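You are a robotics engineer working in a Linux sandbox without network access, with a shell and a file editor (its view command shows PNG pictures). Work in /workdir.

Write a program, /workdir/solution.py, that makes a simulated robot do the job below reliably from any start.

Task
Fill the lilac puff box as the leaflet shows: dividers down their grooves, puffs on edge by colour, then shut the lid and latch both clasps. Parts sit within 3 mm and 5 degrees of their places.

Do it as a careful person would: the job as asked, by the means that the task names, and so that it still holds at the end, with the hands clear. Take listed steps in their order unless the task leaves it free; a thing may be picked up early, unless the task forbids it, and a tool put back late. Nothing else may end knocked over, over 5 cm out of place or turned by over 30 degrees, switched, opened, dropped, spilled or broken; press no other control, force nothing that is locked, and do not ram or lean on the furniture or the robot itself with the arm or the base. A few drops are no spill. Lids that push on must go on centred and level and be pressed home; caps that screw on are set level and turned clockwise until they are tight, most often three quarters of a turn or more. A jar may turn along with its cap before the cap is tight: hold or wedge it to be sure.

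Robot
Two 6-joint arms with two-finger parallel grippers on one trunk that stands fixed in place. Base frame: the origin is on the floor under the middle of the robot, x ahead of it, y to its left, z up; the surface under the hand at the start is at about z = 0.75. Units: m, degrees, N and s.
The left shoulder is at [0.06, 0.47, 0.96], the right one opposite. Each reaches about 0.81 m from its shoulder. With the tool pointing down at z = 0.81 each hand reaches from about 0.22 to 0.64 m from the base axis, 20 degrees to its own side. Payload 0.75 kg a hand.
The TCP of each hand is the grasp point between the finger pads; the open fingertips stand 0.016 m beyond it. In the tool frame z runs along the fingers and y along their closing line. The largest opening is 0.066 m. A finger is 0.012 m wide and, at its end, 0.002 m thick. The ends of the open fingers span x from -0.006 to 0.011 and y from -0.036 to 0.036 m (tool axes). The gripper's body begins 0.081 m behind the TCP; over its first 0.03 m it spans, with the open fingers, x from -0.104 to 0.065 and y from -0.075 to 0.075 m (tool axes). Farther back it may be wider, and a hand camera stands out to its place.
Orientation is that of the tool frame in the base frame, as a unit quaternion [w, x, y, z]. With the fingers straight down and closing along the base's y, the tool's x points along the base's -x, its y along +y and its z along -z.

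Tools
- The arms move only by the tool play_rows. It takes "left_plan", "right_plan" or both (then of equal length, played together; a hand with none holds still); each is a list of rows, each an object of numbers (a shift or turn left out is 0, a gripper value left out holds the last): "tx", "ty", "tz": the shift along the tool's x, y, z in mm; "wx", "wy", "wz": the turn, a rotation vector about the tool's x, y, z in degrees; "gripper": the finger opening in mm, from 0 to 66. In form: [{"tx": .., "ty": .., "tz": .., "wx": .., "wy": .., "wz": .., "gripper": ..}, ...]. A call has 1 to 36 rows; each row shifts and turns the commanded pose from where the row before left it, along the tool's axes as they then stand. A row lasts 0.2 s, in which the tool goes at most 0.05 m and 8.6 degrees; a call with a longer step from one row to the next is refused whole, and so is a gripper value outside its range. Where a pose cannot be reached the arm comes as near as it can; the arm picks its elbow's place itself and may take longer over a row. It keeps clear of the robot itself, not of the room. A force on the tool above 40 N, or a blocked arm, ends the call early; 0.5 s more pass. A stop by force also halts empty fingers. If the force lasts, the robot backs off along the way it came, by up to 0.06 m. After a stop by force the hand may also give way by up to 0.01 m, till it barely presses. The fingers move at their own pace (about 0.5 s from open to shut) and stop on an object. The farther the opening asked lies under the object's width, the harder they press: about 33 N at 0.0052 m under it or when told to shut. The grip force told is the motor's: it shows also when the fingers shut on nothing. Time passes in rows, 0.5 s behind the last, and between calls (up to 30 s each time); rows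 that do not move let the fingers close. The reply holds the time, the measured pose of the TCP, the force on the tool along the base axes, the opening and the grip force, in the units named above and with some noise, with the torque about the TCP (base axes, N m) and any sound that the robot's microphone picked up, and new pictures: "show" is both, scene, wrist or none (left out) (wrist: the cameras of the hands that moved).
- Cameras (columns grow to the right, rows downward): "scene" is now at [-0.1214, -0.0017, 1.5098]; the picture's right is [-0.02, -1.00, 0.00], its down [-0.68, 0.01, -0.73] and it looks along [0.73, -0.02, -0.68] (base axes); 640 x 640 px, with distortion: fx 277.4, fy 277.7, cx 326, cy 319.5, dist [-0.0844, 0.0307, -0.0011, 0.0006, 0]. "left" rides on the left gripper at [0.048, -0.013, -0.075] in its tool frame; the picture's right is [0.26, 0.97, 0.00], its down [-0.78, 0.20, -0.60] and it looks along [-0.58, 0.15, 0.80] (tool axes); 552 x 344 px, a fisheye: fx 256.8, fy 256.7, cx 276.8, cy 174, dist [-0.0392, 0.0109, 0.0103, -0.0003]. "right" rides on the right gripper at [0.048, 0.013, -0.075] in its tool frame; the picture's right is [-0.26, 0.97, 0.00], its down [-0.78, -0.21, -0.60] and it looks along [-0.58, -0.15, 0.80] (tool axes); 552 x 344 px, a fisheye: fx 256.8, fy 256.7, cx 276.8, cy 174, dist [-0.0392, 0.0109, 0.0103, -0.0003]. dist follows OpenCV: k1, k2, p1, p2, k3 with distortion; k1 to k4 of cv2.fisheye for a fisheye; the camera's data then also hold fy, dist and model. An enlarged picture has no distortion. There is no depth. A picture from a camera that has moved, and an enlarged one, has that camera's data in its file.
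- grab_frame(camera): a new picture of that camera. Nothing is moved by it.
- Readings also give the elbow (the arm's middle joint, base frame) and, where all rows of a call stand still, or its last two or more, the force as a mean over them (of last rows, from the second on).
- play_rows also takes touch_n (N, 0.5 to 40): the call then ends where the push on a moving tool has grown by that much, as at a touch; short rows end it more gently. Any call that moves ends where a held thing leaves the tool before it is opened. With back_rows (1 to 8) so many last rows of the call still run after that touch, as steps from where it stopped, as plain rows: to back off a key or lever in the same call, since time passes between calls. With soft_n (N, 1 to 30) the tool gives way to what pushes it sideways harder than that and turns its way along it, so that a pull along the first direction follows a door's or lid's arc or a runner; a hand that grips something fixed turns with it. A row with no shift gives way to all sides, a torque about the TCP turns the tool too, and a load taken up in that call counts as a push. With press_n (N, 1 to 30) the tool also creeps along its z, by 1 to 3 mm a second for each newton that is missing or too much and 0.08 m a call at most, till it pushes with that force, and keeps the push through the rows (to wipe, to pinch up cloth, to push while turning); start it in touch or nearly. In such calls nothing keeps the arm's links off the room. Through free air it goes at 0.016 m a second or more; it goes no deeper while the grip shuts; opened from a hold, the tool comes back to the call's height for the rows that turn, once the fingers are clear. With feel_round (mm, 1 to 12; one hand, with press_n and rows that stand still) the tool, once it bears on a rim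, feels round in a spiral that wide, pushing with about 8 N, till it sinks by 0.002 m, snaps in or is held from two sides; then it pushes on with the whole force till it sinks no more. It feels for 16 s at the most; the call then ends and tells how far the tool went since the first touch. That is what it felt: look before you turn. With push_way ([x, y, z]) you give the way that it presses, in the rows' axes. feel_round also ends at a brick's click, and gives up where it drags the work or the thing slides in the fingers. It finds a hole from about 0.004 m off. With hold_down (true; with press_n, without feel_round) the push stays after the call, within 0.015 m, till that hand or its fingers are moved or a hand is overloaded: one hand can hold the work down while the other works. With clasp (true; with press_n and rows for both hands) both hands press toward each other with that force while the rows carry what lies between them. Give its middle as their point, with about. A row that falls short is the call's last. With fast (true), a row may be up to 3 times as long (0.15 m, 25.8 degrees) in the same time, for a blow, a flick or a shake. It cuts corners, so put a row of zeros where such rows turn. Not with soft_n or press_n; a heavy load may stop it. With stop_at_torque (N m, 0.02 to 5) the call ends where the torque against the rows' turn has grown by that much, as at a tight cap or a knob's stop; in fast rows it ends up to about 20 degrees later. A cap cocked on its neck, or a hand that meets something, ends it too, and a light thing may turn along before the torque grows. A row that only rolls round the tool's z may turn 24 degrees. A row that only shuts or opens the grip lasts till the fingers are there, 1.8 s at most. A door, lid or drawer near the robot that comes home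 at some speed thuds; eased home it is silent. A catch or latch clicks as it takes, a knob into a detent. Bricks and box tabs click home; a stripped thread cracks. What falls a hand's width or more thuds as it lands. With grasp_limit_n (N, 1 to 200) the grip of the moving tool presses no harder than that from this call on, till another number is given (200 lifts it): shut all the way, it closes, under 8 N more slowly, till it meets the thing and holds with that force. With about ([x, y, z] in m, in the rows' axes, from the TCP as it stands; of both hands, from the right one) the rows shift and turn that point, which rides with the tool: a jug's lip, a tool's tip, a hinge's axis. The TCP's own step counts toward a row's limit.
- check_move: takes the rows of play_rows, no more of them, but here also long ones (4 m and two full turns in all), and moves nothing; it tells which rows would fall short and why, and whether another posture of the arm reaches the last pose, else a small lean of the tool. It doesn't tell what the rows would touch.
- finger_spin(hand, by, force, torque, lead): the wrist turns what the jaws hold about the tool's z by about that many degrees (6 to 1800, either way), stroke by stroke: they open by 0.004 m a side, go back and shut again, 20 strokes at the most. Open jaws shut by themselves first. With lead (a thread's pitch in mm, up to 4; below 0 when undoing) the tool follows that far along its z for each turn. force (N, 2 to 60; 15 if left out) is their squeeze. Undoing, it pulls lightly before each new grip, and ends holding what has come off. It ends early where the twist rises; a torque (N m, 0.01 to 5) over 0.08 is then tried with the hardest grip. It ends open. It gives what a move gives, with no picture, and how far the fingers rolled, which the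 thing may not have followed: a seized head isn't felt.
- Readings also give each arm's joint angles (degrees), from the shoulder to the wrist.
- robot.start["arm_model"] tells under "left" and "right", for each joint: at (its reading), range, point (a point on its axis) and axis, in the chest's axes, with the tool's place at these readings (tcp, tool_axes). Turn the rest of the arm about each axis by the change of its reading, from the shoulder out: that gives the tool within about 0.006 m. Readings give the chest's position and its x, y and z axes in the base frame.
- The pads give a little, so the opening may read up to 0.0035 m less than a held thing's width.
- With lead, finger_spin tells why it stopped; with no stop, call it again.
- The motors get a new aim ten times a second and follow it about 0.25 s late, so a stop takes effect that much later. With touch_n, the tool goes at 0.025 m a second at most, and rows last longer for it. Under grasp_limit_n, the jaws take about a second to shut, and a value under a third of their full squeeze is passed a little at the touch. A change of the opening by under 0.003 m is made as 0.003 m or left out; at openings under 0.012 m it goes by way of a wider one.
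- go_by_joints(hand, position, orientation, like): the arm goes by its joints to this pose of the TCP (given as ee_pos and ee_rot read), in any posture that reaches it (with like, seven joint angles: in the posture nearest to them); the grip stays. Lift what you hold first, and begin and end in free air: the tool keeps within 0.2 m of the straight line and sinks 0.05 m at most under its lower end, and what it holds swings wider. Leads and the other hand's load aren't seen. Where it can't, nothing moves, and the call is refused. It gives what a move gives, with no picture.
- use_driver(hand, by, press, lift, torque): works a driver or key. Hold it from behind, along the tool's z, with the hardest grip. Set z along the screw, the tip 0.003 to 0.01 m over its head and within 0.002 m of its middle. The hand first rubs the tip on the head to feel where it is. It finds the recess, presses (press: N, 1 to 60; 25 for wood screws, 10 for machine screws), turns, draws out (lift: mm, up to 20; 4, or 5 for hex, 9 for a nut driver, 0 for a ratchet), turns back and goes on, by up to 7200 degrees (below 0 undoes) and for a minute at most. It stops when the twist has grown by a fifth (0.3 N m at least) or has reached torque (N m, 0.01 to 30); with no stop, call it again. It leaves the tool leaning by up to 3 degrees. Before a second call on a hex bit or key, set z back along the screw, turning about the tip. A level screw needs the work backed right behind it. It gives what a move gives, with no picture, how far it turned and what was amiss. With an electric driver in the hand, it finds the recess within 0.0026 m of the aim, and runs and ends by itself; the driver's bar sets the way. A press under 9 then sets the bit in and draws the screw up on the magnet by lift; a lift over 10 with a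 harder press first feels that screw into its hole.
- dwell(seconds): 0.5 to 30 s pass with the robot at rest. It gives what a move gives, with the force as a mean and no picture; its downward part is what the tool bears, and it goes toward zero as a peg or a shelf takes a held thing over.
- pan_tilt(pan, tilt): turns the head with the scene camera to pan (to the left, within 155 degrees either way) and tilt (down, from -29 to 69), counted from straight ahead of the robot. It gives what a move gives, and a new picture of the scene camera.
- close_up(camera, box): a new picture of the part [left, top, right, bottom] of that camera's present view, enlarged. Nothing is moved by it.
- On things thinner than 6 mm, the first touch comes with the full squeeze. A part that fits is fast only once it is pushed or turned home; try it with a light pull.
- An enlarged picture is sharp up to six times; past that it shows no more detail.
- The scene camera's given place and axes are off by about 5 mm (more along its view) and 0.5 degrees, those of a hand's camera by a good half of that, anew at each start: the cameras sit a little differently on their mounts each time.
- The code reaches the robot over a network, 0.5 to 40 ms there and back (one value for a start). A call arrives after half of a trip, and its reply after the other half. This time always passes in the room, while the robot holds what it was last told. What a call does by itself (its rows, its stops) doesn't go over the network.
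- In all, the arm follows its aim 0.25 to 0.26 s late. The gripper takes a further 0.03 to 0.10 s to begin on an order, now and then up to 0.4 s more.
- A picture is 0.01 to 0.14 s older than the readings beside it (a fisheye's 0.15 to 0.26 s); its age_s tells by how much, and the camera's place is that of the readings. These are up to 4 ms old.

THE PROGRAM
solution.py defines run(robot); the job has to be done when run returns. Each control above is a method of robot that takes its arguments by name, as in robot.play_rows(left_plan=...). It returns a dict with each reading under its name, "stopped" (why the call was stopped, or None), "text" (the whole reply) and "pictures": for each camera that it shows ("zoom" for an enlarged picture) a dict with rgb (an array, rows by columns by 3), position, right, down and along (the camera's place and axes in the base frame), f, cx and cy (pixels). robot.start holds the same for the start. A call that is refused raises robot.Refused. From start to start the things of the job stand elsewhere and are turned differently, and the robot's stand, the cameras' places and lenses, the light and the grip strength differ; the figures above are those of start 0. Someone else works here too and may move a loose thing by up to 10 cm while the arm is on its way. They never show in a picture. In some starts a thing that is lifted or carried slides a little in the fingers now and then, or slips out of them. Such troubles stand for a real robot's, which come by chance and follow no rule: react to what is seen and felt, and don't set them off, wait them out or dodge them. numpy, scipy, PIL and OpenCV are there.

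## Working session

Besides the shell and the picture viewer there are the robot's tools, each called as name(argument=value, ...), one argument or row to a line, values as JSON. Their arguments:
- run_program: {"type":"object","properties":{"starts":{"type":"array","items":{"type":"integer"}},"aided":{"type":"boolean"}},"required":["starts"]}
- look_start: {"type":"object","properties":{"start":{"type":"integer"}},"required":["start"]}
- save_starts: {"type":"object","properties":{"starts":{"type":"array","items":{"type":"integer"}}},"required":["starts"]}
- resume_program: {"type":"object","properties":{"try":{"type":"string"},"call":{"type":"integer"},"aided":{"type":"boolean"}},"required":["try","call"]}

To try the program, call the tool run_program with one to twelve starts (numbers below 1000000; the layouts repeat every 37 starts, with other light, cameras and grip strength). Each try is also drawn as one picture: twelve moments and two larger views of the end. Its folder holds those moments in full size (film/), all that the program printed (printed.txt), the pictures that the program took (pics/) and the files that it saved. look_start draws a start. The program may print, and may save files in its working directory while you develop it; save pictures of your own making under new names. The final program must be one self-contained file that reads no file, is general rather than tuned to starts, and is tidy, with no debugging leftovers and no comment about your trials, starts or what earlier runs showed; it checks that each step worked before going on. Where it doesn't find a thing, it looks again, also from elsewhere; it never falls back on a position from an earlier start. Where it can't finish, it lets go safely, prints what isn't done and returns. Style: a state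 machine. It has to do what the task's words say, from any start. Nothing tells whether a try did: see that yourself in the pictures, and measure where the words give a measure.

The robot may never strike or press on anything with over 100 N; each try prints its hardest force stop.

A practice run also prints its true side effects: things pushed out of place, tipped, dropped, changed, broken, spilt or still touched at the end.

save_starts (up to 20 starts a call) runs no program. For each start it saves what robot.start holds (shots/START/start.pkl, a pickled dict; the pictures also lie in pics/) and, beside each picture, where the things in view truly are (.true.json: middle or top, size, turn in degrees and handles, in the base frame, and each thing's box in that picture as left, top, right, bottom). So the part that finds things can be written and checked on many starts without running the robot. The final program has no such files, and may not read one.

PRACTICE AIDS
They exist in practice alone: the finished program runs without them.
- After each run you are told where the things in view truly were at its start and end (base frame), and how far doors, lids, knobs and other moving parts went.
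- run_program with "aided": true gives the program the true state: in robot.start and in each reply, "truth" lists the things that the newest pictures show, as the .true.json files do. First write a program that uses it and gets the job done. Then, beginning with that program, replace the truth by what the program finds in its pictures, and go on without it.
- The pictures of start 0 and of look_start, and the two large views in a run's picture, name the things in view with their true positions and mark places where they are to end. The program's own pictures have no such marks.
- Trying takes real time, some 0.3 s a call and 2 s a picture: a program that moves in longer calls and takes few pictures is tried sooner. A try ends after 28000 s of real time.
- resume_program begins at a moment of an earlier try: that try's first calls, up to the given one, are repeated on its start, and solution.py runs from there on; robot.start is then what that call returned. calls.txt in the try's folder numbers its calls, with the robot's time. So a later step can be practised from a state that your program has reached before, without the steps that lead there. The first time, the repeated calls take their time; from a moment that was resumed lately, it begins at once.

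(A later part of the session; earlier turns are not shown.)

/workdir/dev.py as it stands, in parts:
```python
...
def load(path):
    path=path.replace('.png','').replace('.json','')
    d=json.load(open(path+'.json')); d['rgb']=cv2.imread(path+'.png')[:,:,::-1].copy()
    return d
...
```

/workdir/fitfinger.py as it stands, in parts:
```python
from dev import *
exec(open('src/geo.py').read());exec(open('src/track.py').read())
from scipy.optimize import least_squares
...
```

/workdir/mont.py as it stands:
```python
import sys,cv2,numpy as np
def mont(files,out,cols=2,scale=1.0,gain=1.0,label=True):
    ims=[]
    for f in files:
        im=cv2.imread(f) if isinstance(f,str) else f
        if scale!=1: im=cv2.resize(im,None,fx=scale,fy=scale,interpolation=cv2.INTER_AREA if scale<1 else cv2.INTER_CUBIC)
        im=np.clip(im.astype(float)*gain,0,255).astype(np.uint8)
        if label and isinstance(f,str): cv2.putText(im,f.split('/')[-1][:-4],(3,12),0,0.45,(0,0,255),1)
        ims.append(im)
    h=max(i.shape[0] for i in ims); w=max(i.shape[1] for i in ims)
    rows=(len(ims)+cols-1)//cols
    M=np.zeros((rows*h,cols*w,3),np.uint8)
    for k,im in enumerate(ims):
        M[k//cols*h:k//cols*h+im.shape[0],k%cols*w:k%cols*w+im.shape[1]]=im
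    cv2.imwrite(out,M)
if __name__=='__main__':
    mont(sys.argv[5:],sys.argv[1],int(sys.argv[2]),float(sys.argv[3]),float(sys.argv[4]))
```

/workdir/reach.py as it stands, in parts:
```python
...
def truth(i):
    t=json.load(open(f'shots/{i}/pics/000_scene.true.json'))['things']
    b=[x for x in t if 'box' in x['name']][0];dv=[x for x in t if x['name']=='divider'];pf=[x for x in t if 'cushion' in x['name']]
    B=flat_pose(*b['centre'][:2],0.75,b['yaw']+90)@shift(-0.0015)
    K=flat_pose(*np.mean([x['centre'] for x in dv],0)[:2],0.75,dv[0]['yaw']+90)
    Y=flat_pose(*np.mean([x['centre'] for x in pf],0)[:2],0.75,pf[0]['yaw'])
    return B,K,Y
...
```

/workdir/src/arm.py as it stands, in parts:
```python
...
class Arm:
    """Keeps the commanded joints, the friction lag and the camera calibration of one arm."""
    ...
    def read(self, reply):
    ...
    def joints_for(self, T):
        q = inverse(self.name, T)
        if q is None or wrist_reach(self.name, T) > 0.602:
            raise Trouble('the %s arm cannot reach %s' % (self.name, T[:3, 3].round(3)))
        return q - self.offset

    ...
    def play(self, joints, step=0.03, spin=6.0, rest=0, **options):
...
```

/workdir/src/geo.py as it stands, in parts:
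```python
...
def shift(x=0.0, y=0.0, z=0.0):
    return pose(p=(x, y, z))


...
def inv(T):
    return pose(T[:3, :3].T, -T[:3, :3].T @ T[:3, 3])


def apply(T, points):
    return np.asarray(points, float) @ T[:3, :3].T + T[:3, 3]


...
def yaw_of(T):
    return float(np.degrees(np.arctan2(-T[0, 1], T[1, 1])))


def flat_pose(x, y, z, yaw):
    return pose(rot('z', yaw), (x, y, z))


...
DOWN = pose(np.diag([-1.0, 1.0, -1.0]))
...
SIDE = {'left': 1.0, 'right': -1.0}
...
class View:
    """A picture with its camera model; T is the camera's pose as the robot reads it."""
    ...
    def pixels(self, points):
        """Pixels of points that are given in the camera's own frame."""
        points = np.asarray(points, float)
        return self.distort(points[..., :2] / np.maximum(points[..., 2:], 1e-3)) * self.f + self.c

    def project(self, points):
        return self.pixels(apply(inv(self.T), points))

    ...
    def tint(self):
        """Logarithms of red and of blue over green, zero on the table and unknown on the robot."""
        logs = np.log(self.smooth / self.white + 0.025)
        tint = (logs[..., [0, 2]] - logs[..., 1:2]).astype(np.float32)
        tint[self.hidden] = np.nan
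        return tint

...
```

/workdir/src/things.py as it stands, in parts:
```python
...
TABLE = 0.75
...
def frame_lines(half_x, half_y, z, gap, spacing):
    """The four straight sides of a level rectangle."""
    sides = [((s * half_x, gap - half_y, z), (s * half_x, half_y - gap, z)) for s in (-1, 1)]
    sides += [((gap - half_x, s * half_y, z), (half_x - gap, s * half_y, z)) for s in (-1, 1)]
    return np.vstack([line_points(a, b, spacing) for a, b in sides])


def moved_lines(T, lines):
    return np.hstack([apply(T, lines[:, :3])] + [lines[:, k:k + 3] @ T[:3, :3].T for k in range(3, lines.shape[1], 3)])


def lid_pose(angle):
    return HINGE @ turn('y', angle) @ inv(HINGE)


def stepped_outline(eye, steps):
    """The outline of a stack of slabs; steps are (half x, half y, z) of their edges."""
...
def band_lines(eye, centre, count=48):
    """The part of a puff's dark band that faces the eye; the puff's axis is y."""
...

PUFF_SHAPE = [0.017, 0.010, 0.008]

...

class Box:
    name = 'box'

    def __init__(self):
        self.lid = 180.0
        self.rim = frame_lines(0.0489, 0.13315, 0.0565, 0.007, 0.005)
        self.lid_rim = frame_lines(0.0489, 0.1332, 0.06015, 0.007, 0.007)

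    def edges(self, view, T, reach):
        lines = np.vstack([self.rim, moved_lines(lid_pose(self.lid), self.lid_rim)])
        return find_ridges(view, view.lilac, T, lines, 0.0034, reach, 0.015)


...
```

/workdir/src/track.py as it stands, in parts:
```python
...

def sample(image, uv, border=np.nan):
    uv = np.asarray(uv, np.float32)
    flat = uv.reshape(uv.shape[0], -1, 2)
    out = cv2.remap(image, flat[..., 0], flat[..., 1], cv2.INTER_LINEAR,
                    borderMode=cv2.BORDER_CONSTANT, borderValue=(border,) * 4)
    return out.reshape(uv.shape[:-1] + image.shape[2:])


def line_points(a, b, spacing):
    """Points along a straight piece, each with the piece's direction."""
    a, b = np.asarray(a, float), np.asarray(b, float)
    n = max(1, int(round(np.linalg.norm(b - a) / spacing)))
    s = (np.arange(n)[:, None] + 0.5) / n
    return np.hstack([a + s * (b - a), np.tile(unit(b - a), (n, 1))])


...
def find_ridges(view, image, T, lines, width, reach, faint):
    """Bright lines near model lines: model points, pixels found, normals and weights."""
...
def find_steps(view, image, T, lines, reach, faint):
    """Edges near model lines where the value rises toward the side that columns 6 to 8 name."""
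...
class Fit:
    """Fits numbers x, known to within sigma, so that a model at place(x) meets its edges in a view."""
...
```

View /workdir/v/a.png

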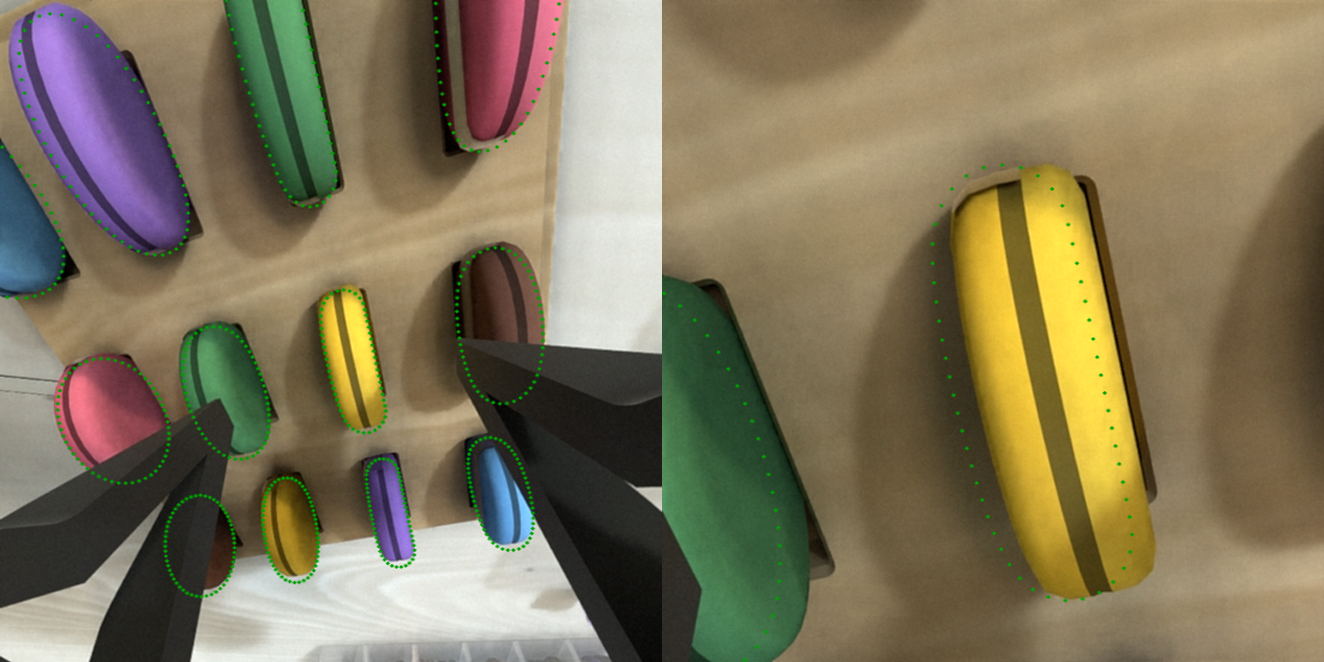

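```bash
cd /workdir && python - <<'E'
s=open('src/things.py').read()
s=s.replace("PUFF_SHAPE = [0.017, 0.010, 0.008]","PUFF_SHAPE = (0.0222, 0.0045, 0.008)")
s=s[:s.index('class Box:')]+'''def patch_of(outline, margin):
    """Points just inside and just outside an outline, with their signs."""
    points = [outline[::3, :3] + d * margin * outline[::3, 6:9] for d in (1, 3, -1, -3)]
    return np.vstack(points), np.repeat([1, 1, -1, -1], len(points[0])) / (2 * len(points[0]))


class Box:
    name = 'box'
    turns = range(-75, 76, 15)

    def __init__(self):
        self.pose, self.lid = None, 180.0
        self.rim = frame_lines(0.0489, 0.13315, 0.0565, 0.007, 0.005)
        self.lid_rim = frame_lines(0.0489, 0.1332, 0.06015, 0.007, 0.007)

    def colouring(self, view):
        return np.clip(view.lilac / 0.09, 0, 1) * (np.abs(view.tint[..., 0] - 0.05) < 0.15)

    def patch(self, eye):
        body = stepped_outline(eye, [(0.05, 0.134, 0.0), (0.05, 0.134, 0.058)])
        if self.lid > 150:
            lid = stepped_outline(eye - [0.106, 0, 0], [(0.05, 0.134, 0.047), (0.05, 0.134, 0.058)])
            body = np.vstack([body[body[:, 6] >= 0], moved_lines(shift(0.106), lid[lid[:, 6] <= 0])])
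        return patch_of(body, 0.006)

    def edges(self, view, T, reach):
        lines = np.vstack([self.rim, moved_lines(lid_pose(self.lid), self.lid_rim)])
        return find_ridges(view, view.lilac, T, lines, 0.0034, reach, 0.015)


class Stand:
    """A stepped wooden plate with slots."""
    turns = range(-75, 91, 15)

    def __init__(self):
        self.pose, self.full = None, set(range(len(self.slots)))

    def colouring(self, view):
        strength = np.linalg.norm(view.tint, axis=2)
        return np.clip(np.maximum(view.wood / 0.25, strength / 0.2 - 1.5), 0, 1)

    def patch(self, eye):
        return patch_of(stepped_outline(eye, self.steps), 0.005)

    def edges(self, view, T, reach):
        plate = find_steps(view, view.wood, T, stepped_outline(inv(T)[:3, 3], self.steps), reach, 0.05)
        return np.vstack([plate, self.contents(view, T, reach)]) if self.full else plate


class Rack(Stand):
    name = 'rack'
    steps = [(0.0695, 0.1093, 0.0), (0.0695, 0.1093, 0.008), (0.0595, 0.098, 0.02)]
    slots = [np.array([0.0, y, 0.035]) for y in (0.076, 0.038, 0.0, -0.038, -0.076)]

    def contents(self, view, T, reach):
        tops = [line_points(self.slots[k] + [-0.042, 0, 0.027], self.slots[k] + [0.042, 0, 0.027], 0.006)
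                for k in self.full]
        return find_ridges(view, view.shade, T, np.vstack(tops), 0.002, reach, 0.06)


class Tray(Stand):
    name = 'tray'
    steps = [(0.1215, 0.1092, 0.0), (0.1215, 0.1092, 0.008), (0.1115, 0.099, 0.02)]
    slots = [np.array([x, y, 0.035]) for x in (-0.08, 0.0, 0.08) for y in (0.078, 0.026, -0.026, -0.078)]

    def contents(self, view, T, reach):
        bands = np.vstack([band_lines(inv(T)[:3, 3], self.slots[k], 36) for k in self.full])
        return find_ridges(view, -view.shade, T, bands[bands[:, 2] > 0.025], 0.003, reach, 0.08)


def planar(x):
    return flat_pose(x[0], x[1], 0, np.degrees(x[2]))


def find_on_table(view, thing):
    """The thing's pose on the table from a picture of the head camera, or None."""
    xs, ys = np.arange(0.1, 0.8, 0.01), np.arange(-0.7, 0.7, 0.01)
    grid = np.dstack(np.meshgrid(xs, ys, indexing='ij') + (np.full((len(xs), len(ys)), TABLE + 0.02),))
    amount = cv2.GaussianBlur(np.nan_to_num(sample(thing.colouring(view), view.project(grid))), (0, 0), 5)
    trials = []
    for _ in range(3):
        centre = grid[np.unravel_index(amount.argmax(), amount.shape)]
        amount[np.linalg.norm(grid - centre, axis=2) < 0.17] = 0
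        for yaw in thing.turns:
            seed = flat_pose(centre[0], centre[1], TABLE, yaw)
            x, score = search(view, thing, lambda x: inv(view.T) @ seed @ planar(x), np.array([0.04, 0.03, 0.1]), 500)
            trials.append((score, seed @ planar(x)))
    best = None
    for score, seed in sorted(trials, key=lambda t: -t[0])[:4]:
        fit = Fit(view, thing.edges, lambda x: inv(view.T) @ seed @ planar(x) @ shift(z=x[3]),
                  np.array([0.02, 0.02, 0.1, 0.004]), (9, 6, 4, 2))
        if score > 0.4 and fit.share > 0.4 and (best is None or fit.count > best[0]):
            best = fit.count, seed @ planar(fit.x), score, fit.share
    return best and best[1:]
'''
open('src/things.py','w').write(s)
s=open('src/track.py').read()
s+='''

def search(view, thing, place, sigma, count):
    """Tries random numbers x for the best cover of a thing's colour patch: x and a score up to 1."""
    colouring = cv2.GaussianBlur(np.nan_to_num(thing.colouring(view) - 0.5).astype(np.float32), (0, 0), 1.5)
    x = np.zeros(len(sigma))
    for spread in (1.0, 0.35, 0.12):
        points, signs = thing.patch(inv(place(x))[:3, 3])
        uv = view.pixels(apply(place(x), points))
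        J = np.array([(view.pixels(apply(place(x + 1e-6 * e), points)) - uv) / 1e-6 for e in np.eye(len(x))])
        steps = RANDOM.normal(size=(count, len(x))) * sigma * spread
        steps[0] = 0
        scores = sample(colouring, uv + np.tensordot(steps, J, 1), 0.0) @ signs
        x = x + steps[np.argmax(scores - 0.002 * np.sum(((x + steps) / sigma) ** 2, 1))]
    return x, scores.max()
'''
s=s.replace("def sample(","RANDOM = np.random.default_rng(0)\n\n\ndef sample(")
open('src/track.py','w').write(s)
E
cat > t2.py <<'E'
from dev import *
for f in('geo','track','things','arm'):exec(open(f'src/{f}.py').read())
from reach import truth
import time
np.set_printoptions(precision=2)
def ev(v,i):
    o=''
    for th,W in zip((Box(),Rack(),Tray()),truth(i)):
        r=find_on_table(v,th)
        if r is None: o+=' | %s none'%th.name;continue
        D=inv(W)@r[0];o+=' | %5.0f %5.0f %5.1f s%.2f %.2f'%(D[0,3]*1000,D[1,3]*1000,yaw_of(D),r[1],r[2])
    print(i,o,flush=True)
if __name__=='__main__':
  for f in sys.argv[1:]:
    t=time.time();i=int(f.split('start')[1].split('/')[0]);ev(View(load(f)),i%37)
  print(time.time()-t)
E
cat > src/x1.py <<'E'

def run(robot):
    L=Arm(robot,'left');R=Arm(robot,'right')
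    for a in (L,R):
        T=a.tool
        a.play([a.joints_for(shift(0.25,0.55*SIDE[a.name],1.02)@DOWN)],step=0.045,spin=8)
    v=View(robot.pan_tilt(pan=0,tilt=52)['pictures']['scene'])
    uv=v.project([[x,y,0.78] for x in (0.2,0.75) for y in (-0.55,0.62)])
    lo,hi=np.clip(uv.min(0),0,639),np.clip(uv.max(0),0,639)
    robot.close_up(camera='scene',box=[int(k) for k in (*lo,*hi)])
    uv=v.project([[x,y,z] for x,z in ((0.55,0.75),(0.75,1.0)) for y in (0.0,0.5)])
    lo,hi=np.clip(uv.min(0),0,639),np.clip(uv.max(0),0,639)
    robot.close_up(camera='scene',box=[int(k) for k in (*lo,*hi)])
E
cat > build.sh <<'E'
#!/bin/bash
cd /workdir; cat src/geo.py src/track.py src/things.py src/arm.py $(for f in "$@"; do echo src/$f.py; done) > solution.py; python -m py_compile solution.py
E
chmod +x build.sh; ./build.sh x1
```

```text
(no output)
```

run_program(
  starts=[1,2,6,12,14,17,20,26],
)

```text
start 1: the program ran to its end; ended at 7 s after 5 calls; force stops 0; side effects: none; picture: runs/008_start1/film.png
truly, at the start (base frame, m): lilac puff box middle [0.455, 0.049, 0.779], turned -87.0 degrees; divider middle [0.386, 0.462, 0.785], turned -63.0 degrees; divider middle [0.403, 0.428, 0.785], turned -63.0 degrees; divider middle [0.42, 0.394, 0.785], turned -63.0 degrees; divider middle [0.437, 0.361, 0.785], turned -63.0 degrees; divider middle [0.455, 0.327, 0.785], turned -63.0 degrees; brown cushion puff middle [0.408, -0.179, 0.785], turned 5.0 degrees; brown cushion puff middle [0.501, -0.327, 0.785], turned 5.0 degrees; purple cushion puff middle [0.337, -0.289, 0.785], turned 5.0 degrees; purple cushion puff middle [0.492, -0.224, 0.785], turned 5.0 degrees; pink cushion puff middle [0.421, -0.334, 0.785], turned 5.0 degrees;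 pink cushion puff middle [0.328, -0.186, 0.785], turned 5.0 degrees; yellow cushion puff middle [0.412, -0.231, 0.785], turned 5.0 degrees; yellow cushion puff middle [0.496, -0.276, 0.785], turned 5.0 degrees; green cushion puff middle [0.333, -0.237, 0.785], turned 5.0 degrees; green cushion puff middle [0.417, -0.282, 0.785], turned 5.0 degrees
truly, at the end (base frame, m): lilac puff box middle [0.455, 0.049, 0.779], turned -87.0 degrees; divider middle [0.386, 0.462, 0.785], turned -63.0 degrees; divider middle [0.403, 0.428, 0.785], turned -63.0 degrees; divider middle [0.42, 0.394, 0.785], turned -63.0 degrees; divider middle [0.437, 0.361, 0.785], turned -63.0 degrees; divider middle [0.455, 0.327, 0.785], turned -63.0 degrees; brown cushion puff middle [0.408, -0.179, 0.785], turned 5.0 degrees; brown cushion puff middle [0.501, -0.327, 0.785], turned 5.0 degrees; purple cushion puff middle [0.337, -0.289, 0.785], turned 5.0 degrees; purple cushion puff middle [0.492, -0.224, 0.785], turned 5.0 degrees; pink cushion puff middle [0.421, -0.334, 0.785], turned 5.0 degrees; pink cushion puff middle [0.328, -0.186, 0.785], turned 5.0 degrees; yellow cushion puff middle [0.412, -0.231, 0.785], turned 5.0 degrees; yellow cushion puff middle [0.496, -0.276, 0.785], turned 5.0 degrees; green cushion puff middle [0.333, -0.237, 0.785], turned 5.0 degrees; green cushion puff middle [0.417, -0.282, 0.785], turned 5.0 degrees

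start 2: the program ran to its end; ended at 8 s after 5 calls; force stops 0; side effects: none; picture: runs/008_start2/film.png
truly, at the start (base frame, m): lilac puff box middle [0.406, 0.065, 0.779], turned -95.0 degrees; divider middle [0.465, 0.418, 0.785], turned -80.0 degrees; divider middle [0.471, 0.381, 0.785], turned -80.0 degrees; divider middle [0.478, 0.343, 0.785], turned -80.0 degrees; divider middle [0.484, 0.306, 0.785], turned -80.0 degrees; divider middle [0.491, 0.268, 0.785], turned -80.0 degrees; brown cushion puff middle [0.353, -0.143, 0.785], turned -8.0 degrees; brown cushion puff middle [0.411, -0.309, 0.785], turned -8.0 degrees; purple cushion puff middle [0.259, -0.235, 0.785], turned -8.0 degrees; purple cushion puff middle [0.425, -0.206, 0.785], turned -8.0 degrees; pink cushion puff middle [0.331, -0.298, 0.785], turned -8.0 degrees; pink cushion puff middle [0.274, -0.132, 0.785], turned -8.0 degrees; yellow cushion puff middle [0.346, -0.195, 0.785], turned -8.0 degrees; yellow cushion puff middle [0.418, -0.257, 0.785], turned -8.0 degrees; green cushion puff middle [0.267, -0.183, 0.785], turned -8.0 degrees; green cushion puff middle [0.339, -0.246, 0.785], turned -8.0 degrees
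truly, at the end (base frame, m): lilac puff box middle [0.406, 0.065, 0.779], turned -95.0 degrees; divider middle [0.465, 0.418, 0.785], turned -80.0 degrees; divider middle [0.471, 0.381, 0.785], turned -80.0 degrees; divider middle [0.478, 0.343, 0.785], turned -80.0 degrees; divider middle [0.484, 0.306, 0.785], turned -80.0 degrees; divider middle [0.491, 0.268, 0.785], turned -80.0 degrees; brown cushion puff middle [0.353, -0.143, 0.785], turned -8.0 degrees; brown cushion puff middle [0.411, -0.309, 0.785], turned -8.0 degrees; purple cushion puff middle [0.259, -0.235, 0.785], turned -8.0 degrees; purple cushion puff middle [0.425, -0.206, 0.785], turned -8.0 degrees; pink cushion puff middle [0.331, -0.298, 0.785], turned -8.0 degrees; pink cushion puff middle [0.274, -0.132, 0.785], turned -8.0 degrees; yellow cushion puff middle [0.346, -0.195, 0.785], turned -8.0 degrees; yellow cushion puff middle [0.418, -0.257, 0.785], turned -8.0 degrees; green cushion puff middle [0.267, -0.183, 0.785], turned -8.0 degrees; green cushion puff middle [0.339, -0.246, 0.785], turned -8.0 degrees

start 6: the program ran to its end; ended at 7 s after 5 calls; force stops 0; side effects: none; picture: runs/008_start6/film.png
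truly, at the start (base frame, m): lilac puff box middle [0.36, -0.038, 0.779], turned -91.0 degrees; divider middle [0.401, 0.358, 0.785], turned -101.0 degrees; divider middle [0.393, 0.321, 0.785], turned -101.0 degrees; divider middle [0.386, 0.283, 0.785], turned -101.0 degrees; divider middle [0.379, 0.246, 0.785], turned -101.0 degrees; divider middle [0.372, 0.209, 0.785], turned -101.0 degrees; brown cushion puff middle [0.393, -0.252, 0.785], turned -1.0 degrees; brown cushion puff middle [0.47, -0.409, 0.785], turned -1.0 degrees; purple cushion puff middle [0.311, -0.354, 0.785], turned -1.0 degrees; purple cushion puff middle [0.472, -0.305, 0.785], turned -1.0 degrees; pink cushion puff middle [0.39, -0.408, 0.785], turned -1.0 degrees; pink cushion puff middle [0.313, -0.25, 0.785], turned -1.0 degrees; yellow cushion puff middle [0.392, -0.304, 0.785], turned -1.0 degrees; yellow cushion puff middle [0.471, -0.357, 0.785], turned -1.0 degrees; green cushion puff middle [0.312, -0.302, 0.785], turned -1.0 degrees; green cushion puff middle [0.391, -0.356, 0.785], turned -1.0 degrees
truly, at the end (base frame, m): lilac puff box middle [0.36, -0.038, 0.779], turned -91.0 degrees; divider middle [0.401, 0.358, 0.785], turned -101.0 degrees; divider middle [0.393, 0.321, 0.785], turned -101.0 degrees; divider middle [0.386, 0.283, 0.785], turned -101.0 degrees; divider middle [0.379, 0.246, 0.785], turned -101.0 degrees; divider middle [0.372, 0.209, 0.785], turned -101.0 degrees; brown cushion puff middle [0.393, -0.252, 0.785], turned -1.0 degrees; brown cushion puff middle [0.47, -0.409, 0.785], turned -1.0 degrees; purple cushion puff middle [0.311, -0.354, 0.785], turned -1.0 degrees; purple cushion puff middle [0.472, -0.305, 0.785], turned -1.0 degrees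; pink cushion puff middle [0.39, -0.408, 0.785], turned -1.0 degrees; pink cushion puff middle [0.313, -0.25, 0.785], turned -1.0 degrees; yellow cushion puff middle [0.392, -0.304, 0.785], turned -1.0 degrees; yellow cushion puff middle [0.471, -0.357, 0.785], turned -1.0 degrees; green cushion puff middle [0.312, -0.302, 0.785], turned -1.0 degrees; green cushion puff middle [0.391, -0.356, 0.785], turned -1.0 degrees

start 12: the program ran to its end; ended at 7 s after 5 calls; force stops 0; side effects: none; picture: runs/008_start12/film.png
truly, at the start (base frame, m): lilac puff box middle [0.406, 0.113, 0.779], turned -91.0 degrees; divider middle [0.328, 0.476, 0.785], turned -56.0 degrees; divider middle [0.349, 0.445, 0.785], turned -56.0 degrees; divider middle [0.37, 0.413, 0.785], turned -56.0 degrees; divider middle [0.391, 0.381, 0.785], turned -56.0 degrees; divider middle [0.412, 0.35, 0.785], turned -56.0 degrees; brown cushion puff middle [0.427, -0.08, 0.785], turned -1.0 degrees; brown cushion puff middle [0.504, -0.238, 0.785], turned -1.0 degrees; purple cushion puff middle [0.345, -0.182, 0.785], turned -1.0 degrees; purple cushion puff middle [0.506, -0.134, 0.785], turned -1.0 degrees; pink cushion puff middle [0.424, -0.236, 0.785], turned -1.0 degrees; pink cushion puff middle [0.347, -0.078, 0.785], turned -1.0 degrees; yellow cushion puff middle [0.426, -0.132, 0.785], turned -1.0 degrees; yellow cushion puff middle [0.505, -0.186, 0.785], turned -1.0 degrees; green cushion puff middle [0.346, -0.13, 0.785], turned -1.0 degrees; green cushion puff middle [0.425, -0.184, 0.785], turned -1.0 degrees
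truly, at the end (base frame, m): lilac puff box middle [0.406, 0.113, 0.779], turned -91.0 degrees; divider middle [0.328, 0.476, 0.785], turned -56.0 degrees; divider middle [0.349, 0.445, 0.785], turned -56.0 degrees; divider middle [0.37, 0.413, 0.785], turned -56.0 degrees; divider middle [0.391, 0.381, 0.785], turned -56.0 degrees; divider middle [0.412, 0.35, 0.785], turned -56.0 degrees; brown cushion puff middle [0.427, -0.08, 0.785], turned -1.0 degrees; brown cushion puff middle [0.504, -0.238, 0.785], turned -1.0 degrees; purple cushion puff middle [0.345, -0.182, 0.785], turned -1.0 degrees; purple cushion puff middle [0.506, -0.134, 0.785], turned -1.0 degrees; pink cushion puff middle [0.424, -0.236, 0.785], turned -1.0 degrees; pink cushion puff middle [0.347, -0.078, 0.785], turned -1.0 degrees; yellow cushion puff middle [0.426, -0.132, 0.785], turned -1.0 degrees; yellow cushion puff middle [0.505, -0.186, 0.785], turned -1.0 degrees; green cushion puff middle [0.346, -0.13, 0.785], turned -1.0 degrees; green cushion puff middle [0.425, -0.184, 0.785], turned -1.0 degrees

start 14: the program ran to its end; ended at 7 s after 5 calls; force stops 0; side effects: none; picture: runs/008_start14/film.png
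truly, at the start (base frame, m): lilac puff box middle [0.491, 0.094, 0.779], turned -77.0 degrees; divider middle [0.484, 0.466, 0.785], turned -64.0 degrees; divider middle [0.501, 0.432, 0.785], turned -64.0 degrees; divider middle [0.518, 0.398, 0.785], turned -64.0 degrees; divider middle [0.535, 0.364, 0.785], turned -64.0 degrees; divider middle [0.551, 0.33, 0.785], turned -64.0 degrees; brown cushion puff middle [0.425, -0.115, 0.785], turned 4.0 degrees; brown cushion puff middle [0.516, -0.265, 0.785], turned 4.0 degrees; purple cushion puff middle [0.353, -0.224, 0.785], turned 4.0 degrees; purple cushion puff middle [0.509, -0.161, 0.785], turned 4.0 degrees; pink cushion puff middle [0.436, -0.271, 0.785], turned 4.0 degrees; pink cushion puff middle [0.345, -0.121, 0.785], turned 4.0 degrees; yellow cushion puff middle [0.429, -0.167, 0.785], turned 4.0 degrees; yellow cushion puff middle [0.512, -0.213, 0.785], turned 4.0 degrees; green cushion puff middle [0.349, -0.172, 0.785], turned 4.0 degrees; green cushion puff middle [0.432, -0.219, 0.785], turned 4.0 degrees
truly, at the end (base frame, m): lilac puff box middle [0.491, 0.094, 0.779], turned -77.0 degrees; divider middle [0.484, 0.466, 0.785], turned -64.0 degrees; divider middle [0.501, 0.432, 0.785], turned -64.0 degrees; divider middle [0.518, 0.398, 0.785], turned -64.0 degrees; divider middle [0.535, 0.364, 0.785], turned -64.0 degrees; divider middle [0.551, 0.33, 0.785], turned -64.0 degrees; brown cushion puff middle [0.425, -0.115, 0.785], turned 4.0 degrees; brown cushion puff middle [0.516, -0.265, 0.785], turned 4.0 degrees; purple cushion puff middle [0.353, -0.224, 0.785], turned 4.0 degrees; purple cushion puff middle [0.509, -0.161, 0.785], turned 4.0 degrees; pink cushion puff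 middle [0.436, -0.271, 0.785], turned 4.0 degrees; pink cushion puff middle [0.345, -0.121, 0.785], turned 4.0 degrees; yellow cushion puff middle [0.429, -0.167, 0.785], turned 4.0 degrees; yellow cushion puff middle [0.512, -0.213, 0.785], turned 4.0 degrees; green cushion puff middle [0.349, -0.172, 0.785], turned 4.0 degrees; green cushion puff middle [0.432, -0.219, 0.785], turned 4.0 degrees

start 17: the program ran to its end; ended at 7 s after 5 calls; force stops 0; side effects: none; picture: runs/008_start17/film.png
truly, at the start (base frame, m): lilac puff box middle [0.432, 0.078, 0.779], turned -89.0 degrees; divider middle [0.503, 0.449, 0.785], turned -82.0 degrees; divider middle [0.508, 0.411, 0.785], turned -82.0 degrees; divider middle [0.514, 0.374, 0.785], turned -82.0 degrees; divider middle [0.519, 0.336, 0.785], turned -82.0 degrees; divider middle [0.524, 0.298, 0.785], turned -82.0 degrees; brown cushion puff middle [0.509, -0.133, 0.785], turned 6.0 degrees; brown cushion puff middle [0.604, -0.28, 0.785], turned 6.0 degrees; purple cushion puff middle [0.44, -0.245, 0.785], turned 6.0 degrees; purple cushion puff middle [0.594, -0.177, 0.785], turned 6.0 degrees; pink cushion puff middle [0.524, -0.288, 0.785], turned 6.0 degrees; pink cushion puff middle [0.429, -0.141, 0.785], turned 6.0 degrees; yellow cushion puff middle [0.514, -0.185, 0.785], turned 6.0 degrees; yellow cushion puff middle [0.599, -0.228, 0.785], turned 6.0 degrees; green cushion puff middle [0.434, -0.193, 0.785], turned 6.0 degrees; green cushion puff middle [0.519, -0.237, 0.785], turned 6.0 degrees
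truly, at the end (base frame, m): lilac puff box middle [0.432, 0.078, 0.779], turned -89.0 degrees; divider middle [0.503, 0.449, 0.785], turned -82.0 degrees; divider middle [0.508, 0.411, 0.785], turned -82.0 degrees; divider middle [0.514, 0.374, 0.785], turned -82.0 degrees; divider middle [0.519, 0.336, 0.785], turned -82.0 degrees; divider middle [0.524, 0.298, 0.785], turned -82.0 degrees; brown cushion puff middle [0.509, -0.133, 0.785], turned 6.0 degrees; brown cushion puff middle [0.604, -0.28, 0.785], turned 6.0 degrees; purple cushion puff middle [0.44, -0.245, 0.785], turned 6.0 degrees; purple cushion puff middle [0.594, -0.177, 0.785], turned 6.0 degrees; pink cushion puff middle [0.524, -0.288, 0.785], turned 6.0 degrees; pink cushion puff middle [0.429, -0.141, 0.785], turned 6.0 degrees; yellow cushion puff middle [0.514, -0.185, 0.785], turned 6.0 degrees; yellow cushion puff middle [0.599, -0.228, 0.785], turned 6.0 degrees; green cushion puff middle [0.434, -0.193, 0.785], turned 6.0 degrees; green cushion puff middle [0.519, -0.237, 0.785], turned 6.0 degrees

start 20: the program ran to its end; ended at 8 s after 5 calls; force stops 0; side effects: none; picture: runs/008_start20/film.png
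truly, at the start (base frame, m): lilac puff box middle [0.405, 0.067, 0.779], turned -90.0 degrees; divider middle [0.464, 0.465, 0.785], turned -89.0 degrees; divider middle [0.464, 0.427, 0.785], turned -89.0 degrees; divider middle [0.464, 0.389, 0.785], turned -89.0 degrees; divider middle [0.465, 0.351, 0.785], turned -89.0 degrees; divider middle [0.465, 0.313, 0.785], turned -89.0 degrees; brown cushion puff middle [0.41, -0.149, 0.785], turned 10.0 degrees; brown cushion puff middle [0.516, -0.289, 0.785], turned 10.0 degrees; purple cushion puff middle [0.349, -0.265, 0.785], turned 10.0 degrees; purple cushion puff middle [0.498, -0.186, 0.785], turned 10.0 degrees; pink cushion puff middle [0.437, -0.302, 0.785], turned 10.0 degrees; pink cushion puff middle [0.332, -0.162, 0.785], turned 10.0 degrees; yellow cushion puff middle [0.419, -0.2, 0.785], turned 10.0 degrees; yellow cushion puff middle [0.507, -0.237, 0.785], turned 10.0 degrees; green cushion puff middle [0.34, -0.213, 0.785], turned 10.0 degrees; green cushion puff middle [0.428, -0.251, 0.785], turned 10.0 degrees
truly, at the end (base frame, m): lilac puff box middle [0.405, 0.067, 0.779], turned -90.0 degrees; divider middle [0.464, 0.465, 0.785], turned -89.0 degrees; divider middle [0.464, 0.427, 0.785], turned -89.0 degrees; divider middle [0.464, 0.389, 0.785], turned -89.0 degrees; divider middle [0.465, 0.351, 0.785], turned -89.0 degrees; divider middle [0.465, 0.313, 0.785], turned -89.0 degrees; brown cushion puff middle [0.41, -0.149, 0.785], turned 10.0 degrees; brown cushion puff middle [0.516, -0.289, 0.785], turned 10.0 degrees; purple cushion puff middle [0.349, -0.265, 0.785], turned 10.0 degrees; purple cushion puff middle [0.498, -0.186, 0.785], turned 10.0 degrees; pink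 cushion puff middle [0.437, -0.302, 0.785], turned 10.0 degrees; pink cushion puff middle [0.332, -0.162, 0.785], turned 10.0 degrees; yellow cushion puff middle [0.419, -0.2, 0.785], turned 10.0 degrees; yellow cushion puff middle [0.507, -0.237, 0.785], turned 10.0 degrees; green cushion puff middle [0.34, -0.213, 0.785], turned 10.0 degrees; green cushion puff middle [0.428, -0.251, 0.785], turned 10.0 degrees

start 26: the program ran to its end; ended at 8 s after 5 calls; force stops 0; side effects: none; picture: runs/008_start26/film.png
truly, at the start (base frame, m): lilac puff box middle [0.352, -0.03, 0.779], turned -76.0 degrees; divider middle [0.432, 0.37, 0.785], turned -88.0 degrees; divider middle [0.433, 0.332, 0.785], turned -88.0 degrees; divider middle [0.434, 0.294, 0.785], turned -88.0 degrees; divider middle [0.435, 0.256, 0.785], turned -88.0 degrees; divider middle [0.436, 0.218, 0.785], turned -88.0 degrees; brown cushion puff middle [0.353, -0.267, 0.785], turned 21.0 degrees; brown cushion puff middle [0.483, -0.385, 0.785], turned 21.0 degrees; purple cushion puff middle [0.315, -0.393, 0.785], turned 21.0 degrees; purple cushion puff middle [0.446, -0.287, 0.785], turned 21.0 degrees; pink cushion puff middle [0.408, -0.413, 0.785], turned 21.0 degrees; pink cushion puff middle [0.278, -0.295, 0.785], turned 21.0 degrees; yellow cushion puff middle [0.371, -0.316, 0.785], turned 21.0 degrees; yellow cushion puff middle [0.465, -0.336, 0.785], turned 21.0 degrees; green cushion puff middle [0.297, -0.344, 0.785], turned 21.0 degrees; green cushion puff middle [0.39, -0.364, 0.785], turned 21.0 degrees
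truly, at the end (base frame, m): lilac puff box middle [0.352, -0.03, 0.779], turned -76.0 degrees; divider middle [0.432, 0.37, 0.785], turned -88.0 degrees; divider middle [0.433, 0.332, 0.785], turned -88.0 degrees; divider middle [0.434, 0.294, 0.785], turned -88.0 degrees; divider middle [0.435, 0.256, 0.785], turned -88.0 degrees; divider middle [0.436, 0.218, 0.785], turned -88.0 degrees; brown cushion puff middle [0.353, -0.267, 0.785], turned 21.0 degrees; brown cushion puff middle [0.483, -0.385, 0.785], turned 21.0 degrees; purple cushion puff middle [0.315, -0.393, 0.785], turned 21.0 degrees; purple cushion puff middle [0.446, -0.287, 0.785], turned 21.0 degrees; pink cushion puff middle [0.408, -0.413, 0.785], turned 21.0 degrees; pink cushion puff middle [0.278, -0.295, 0.785], turned 21.0 degrees; yellow cushion puff middle [0.371, -0.316, 0.785], turned 21.0 degrees; yellow cushion puff middle [0.465, -0.336, 0.785], turned 21.0 degrees; green cushion puff middle [0.297, -0.344, 0.785], turned 21.0 degrees; green cushion puff middle [0.39, -0.364, 0.785], turned 21.0 degrees
```

```bash
cd /workdir && ls runs/008_start1/pics; python t2.py runs/008_start*/pics/004_zoom.png; python mont.py v/a.png 4 0.53 1.2 runs/008_start*/pics/005_zoom.png
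```

```text
000_left.json
000_left.png
000_right.json
000_right.png
000_scene.json
000_scene.png
004_scene.json
004_scene.png
005_zoom.json
005_zoom.png
006_zoom.json
006_zoom.pngTraceback (most recent call last):
  File "/workdir/t2.py", line 15, in <module>
    t=time.time();i=int(f.split('start')[1].split('/')[0]);ev(View(load(f)),i%37)
                    ~~~^^^^^^^^^^^^^^^^^^^^^^^^^^^^^^^^^^^
ValueError: invalid literal for int() with base 10: '*'
```

View /workdir/v/a.png

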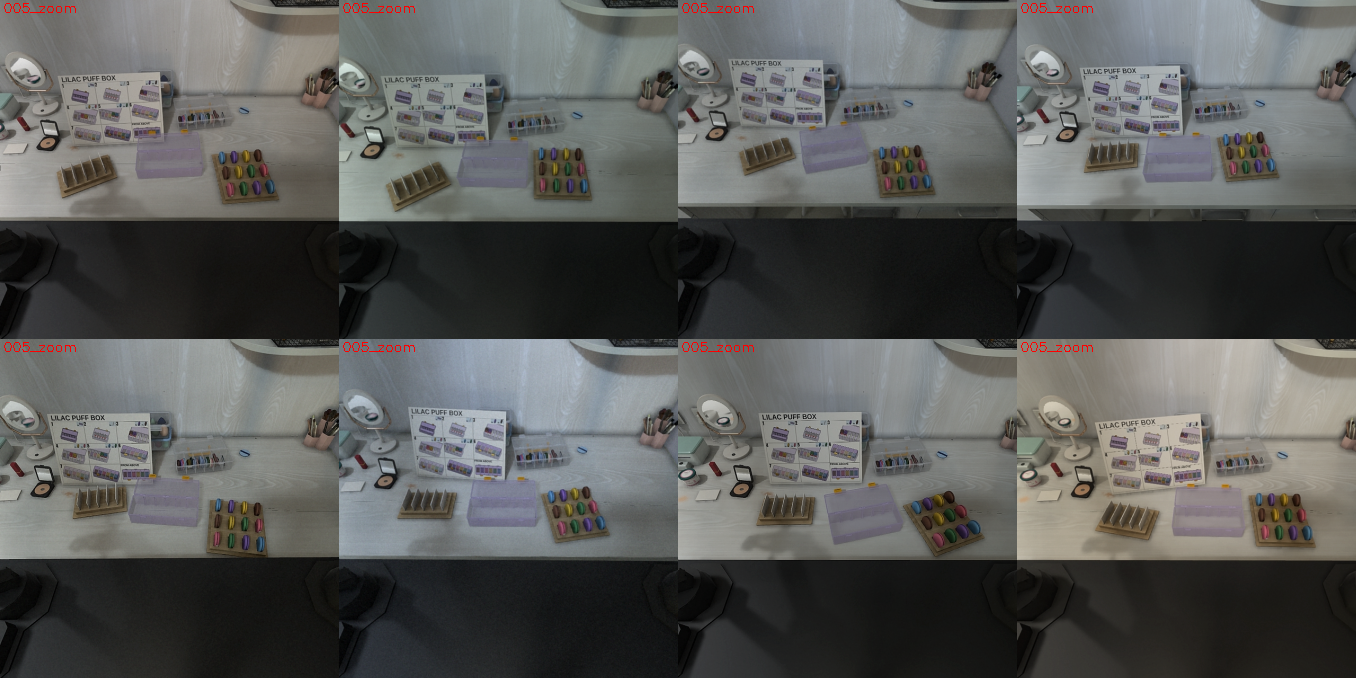

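```bash
cd /workdir && python t2.py runs/008_start*/pics/005_zoom.png; python - <<'E'
from dev import *
from mont import mont
o=[]
for f in sorted(glob.glob('runs/008_start*/pics/006_zoom.png'))[:6]:
    im=cv2.imread(f);o.append(im[190:560,40:600])
mont(o,'v/a.png',3,0.8,1.4)
E
```

```text
1  |    10    -3   0.2 s0.66 0.42 |     4    -5  -0.2 s0.81 0.94 |     3    -4  -0.2 s0.71 0.71
12  | box none |    -3    -8  -0.7 s0.75 0.90 |    -2   -12  -0.5 s0.70 0.60
14  |    20     3   0.1 s0.73 0.46 |    18     2   0.7 s0.73 0.89 |    17     5   0.3 s0.72 0.52
17  |     7    -2   0.3 s0.73 0.46 |     6    -1  -0.4 s0.68 0.87 |     1    -5  -0.5 s0.70 0.62
2  |    14     0   0.6 s0.76 0.49 |     7    -1   0.6 s0.71 0.96 |    15    -0   0.3 s0.64 0.83
20  |    10     1  -0.5 s0.72 0.42 |    10     2  -1.0 s0.65 0.75 |     4    -1  -0.5 s0.72 0.49
26  |     9     2  -0.1 s0.64 0.49 |     3     5  -0.3 s0.69 0.92 |     2     2  -0.4 s0.62 0.70
6  |     8    -3  -0.4 s0.69 0.48 |     5    -0  -0.2 s0.66 0.90 |     0    -3  -0.4 s0.66 0.71
0.722491979598999
```

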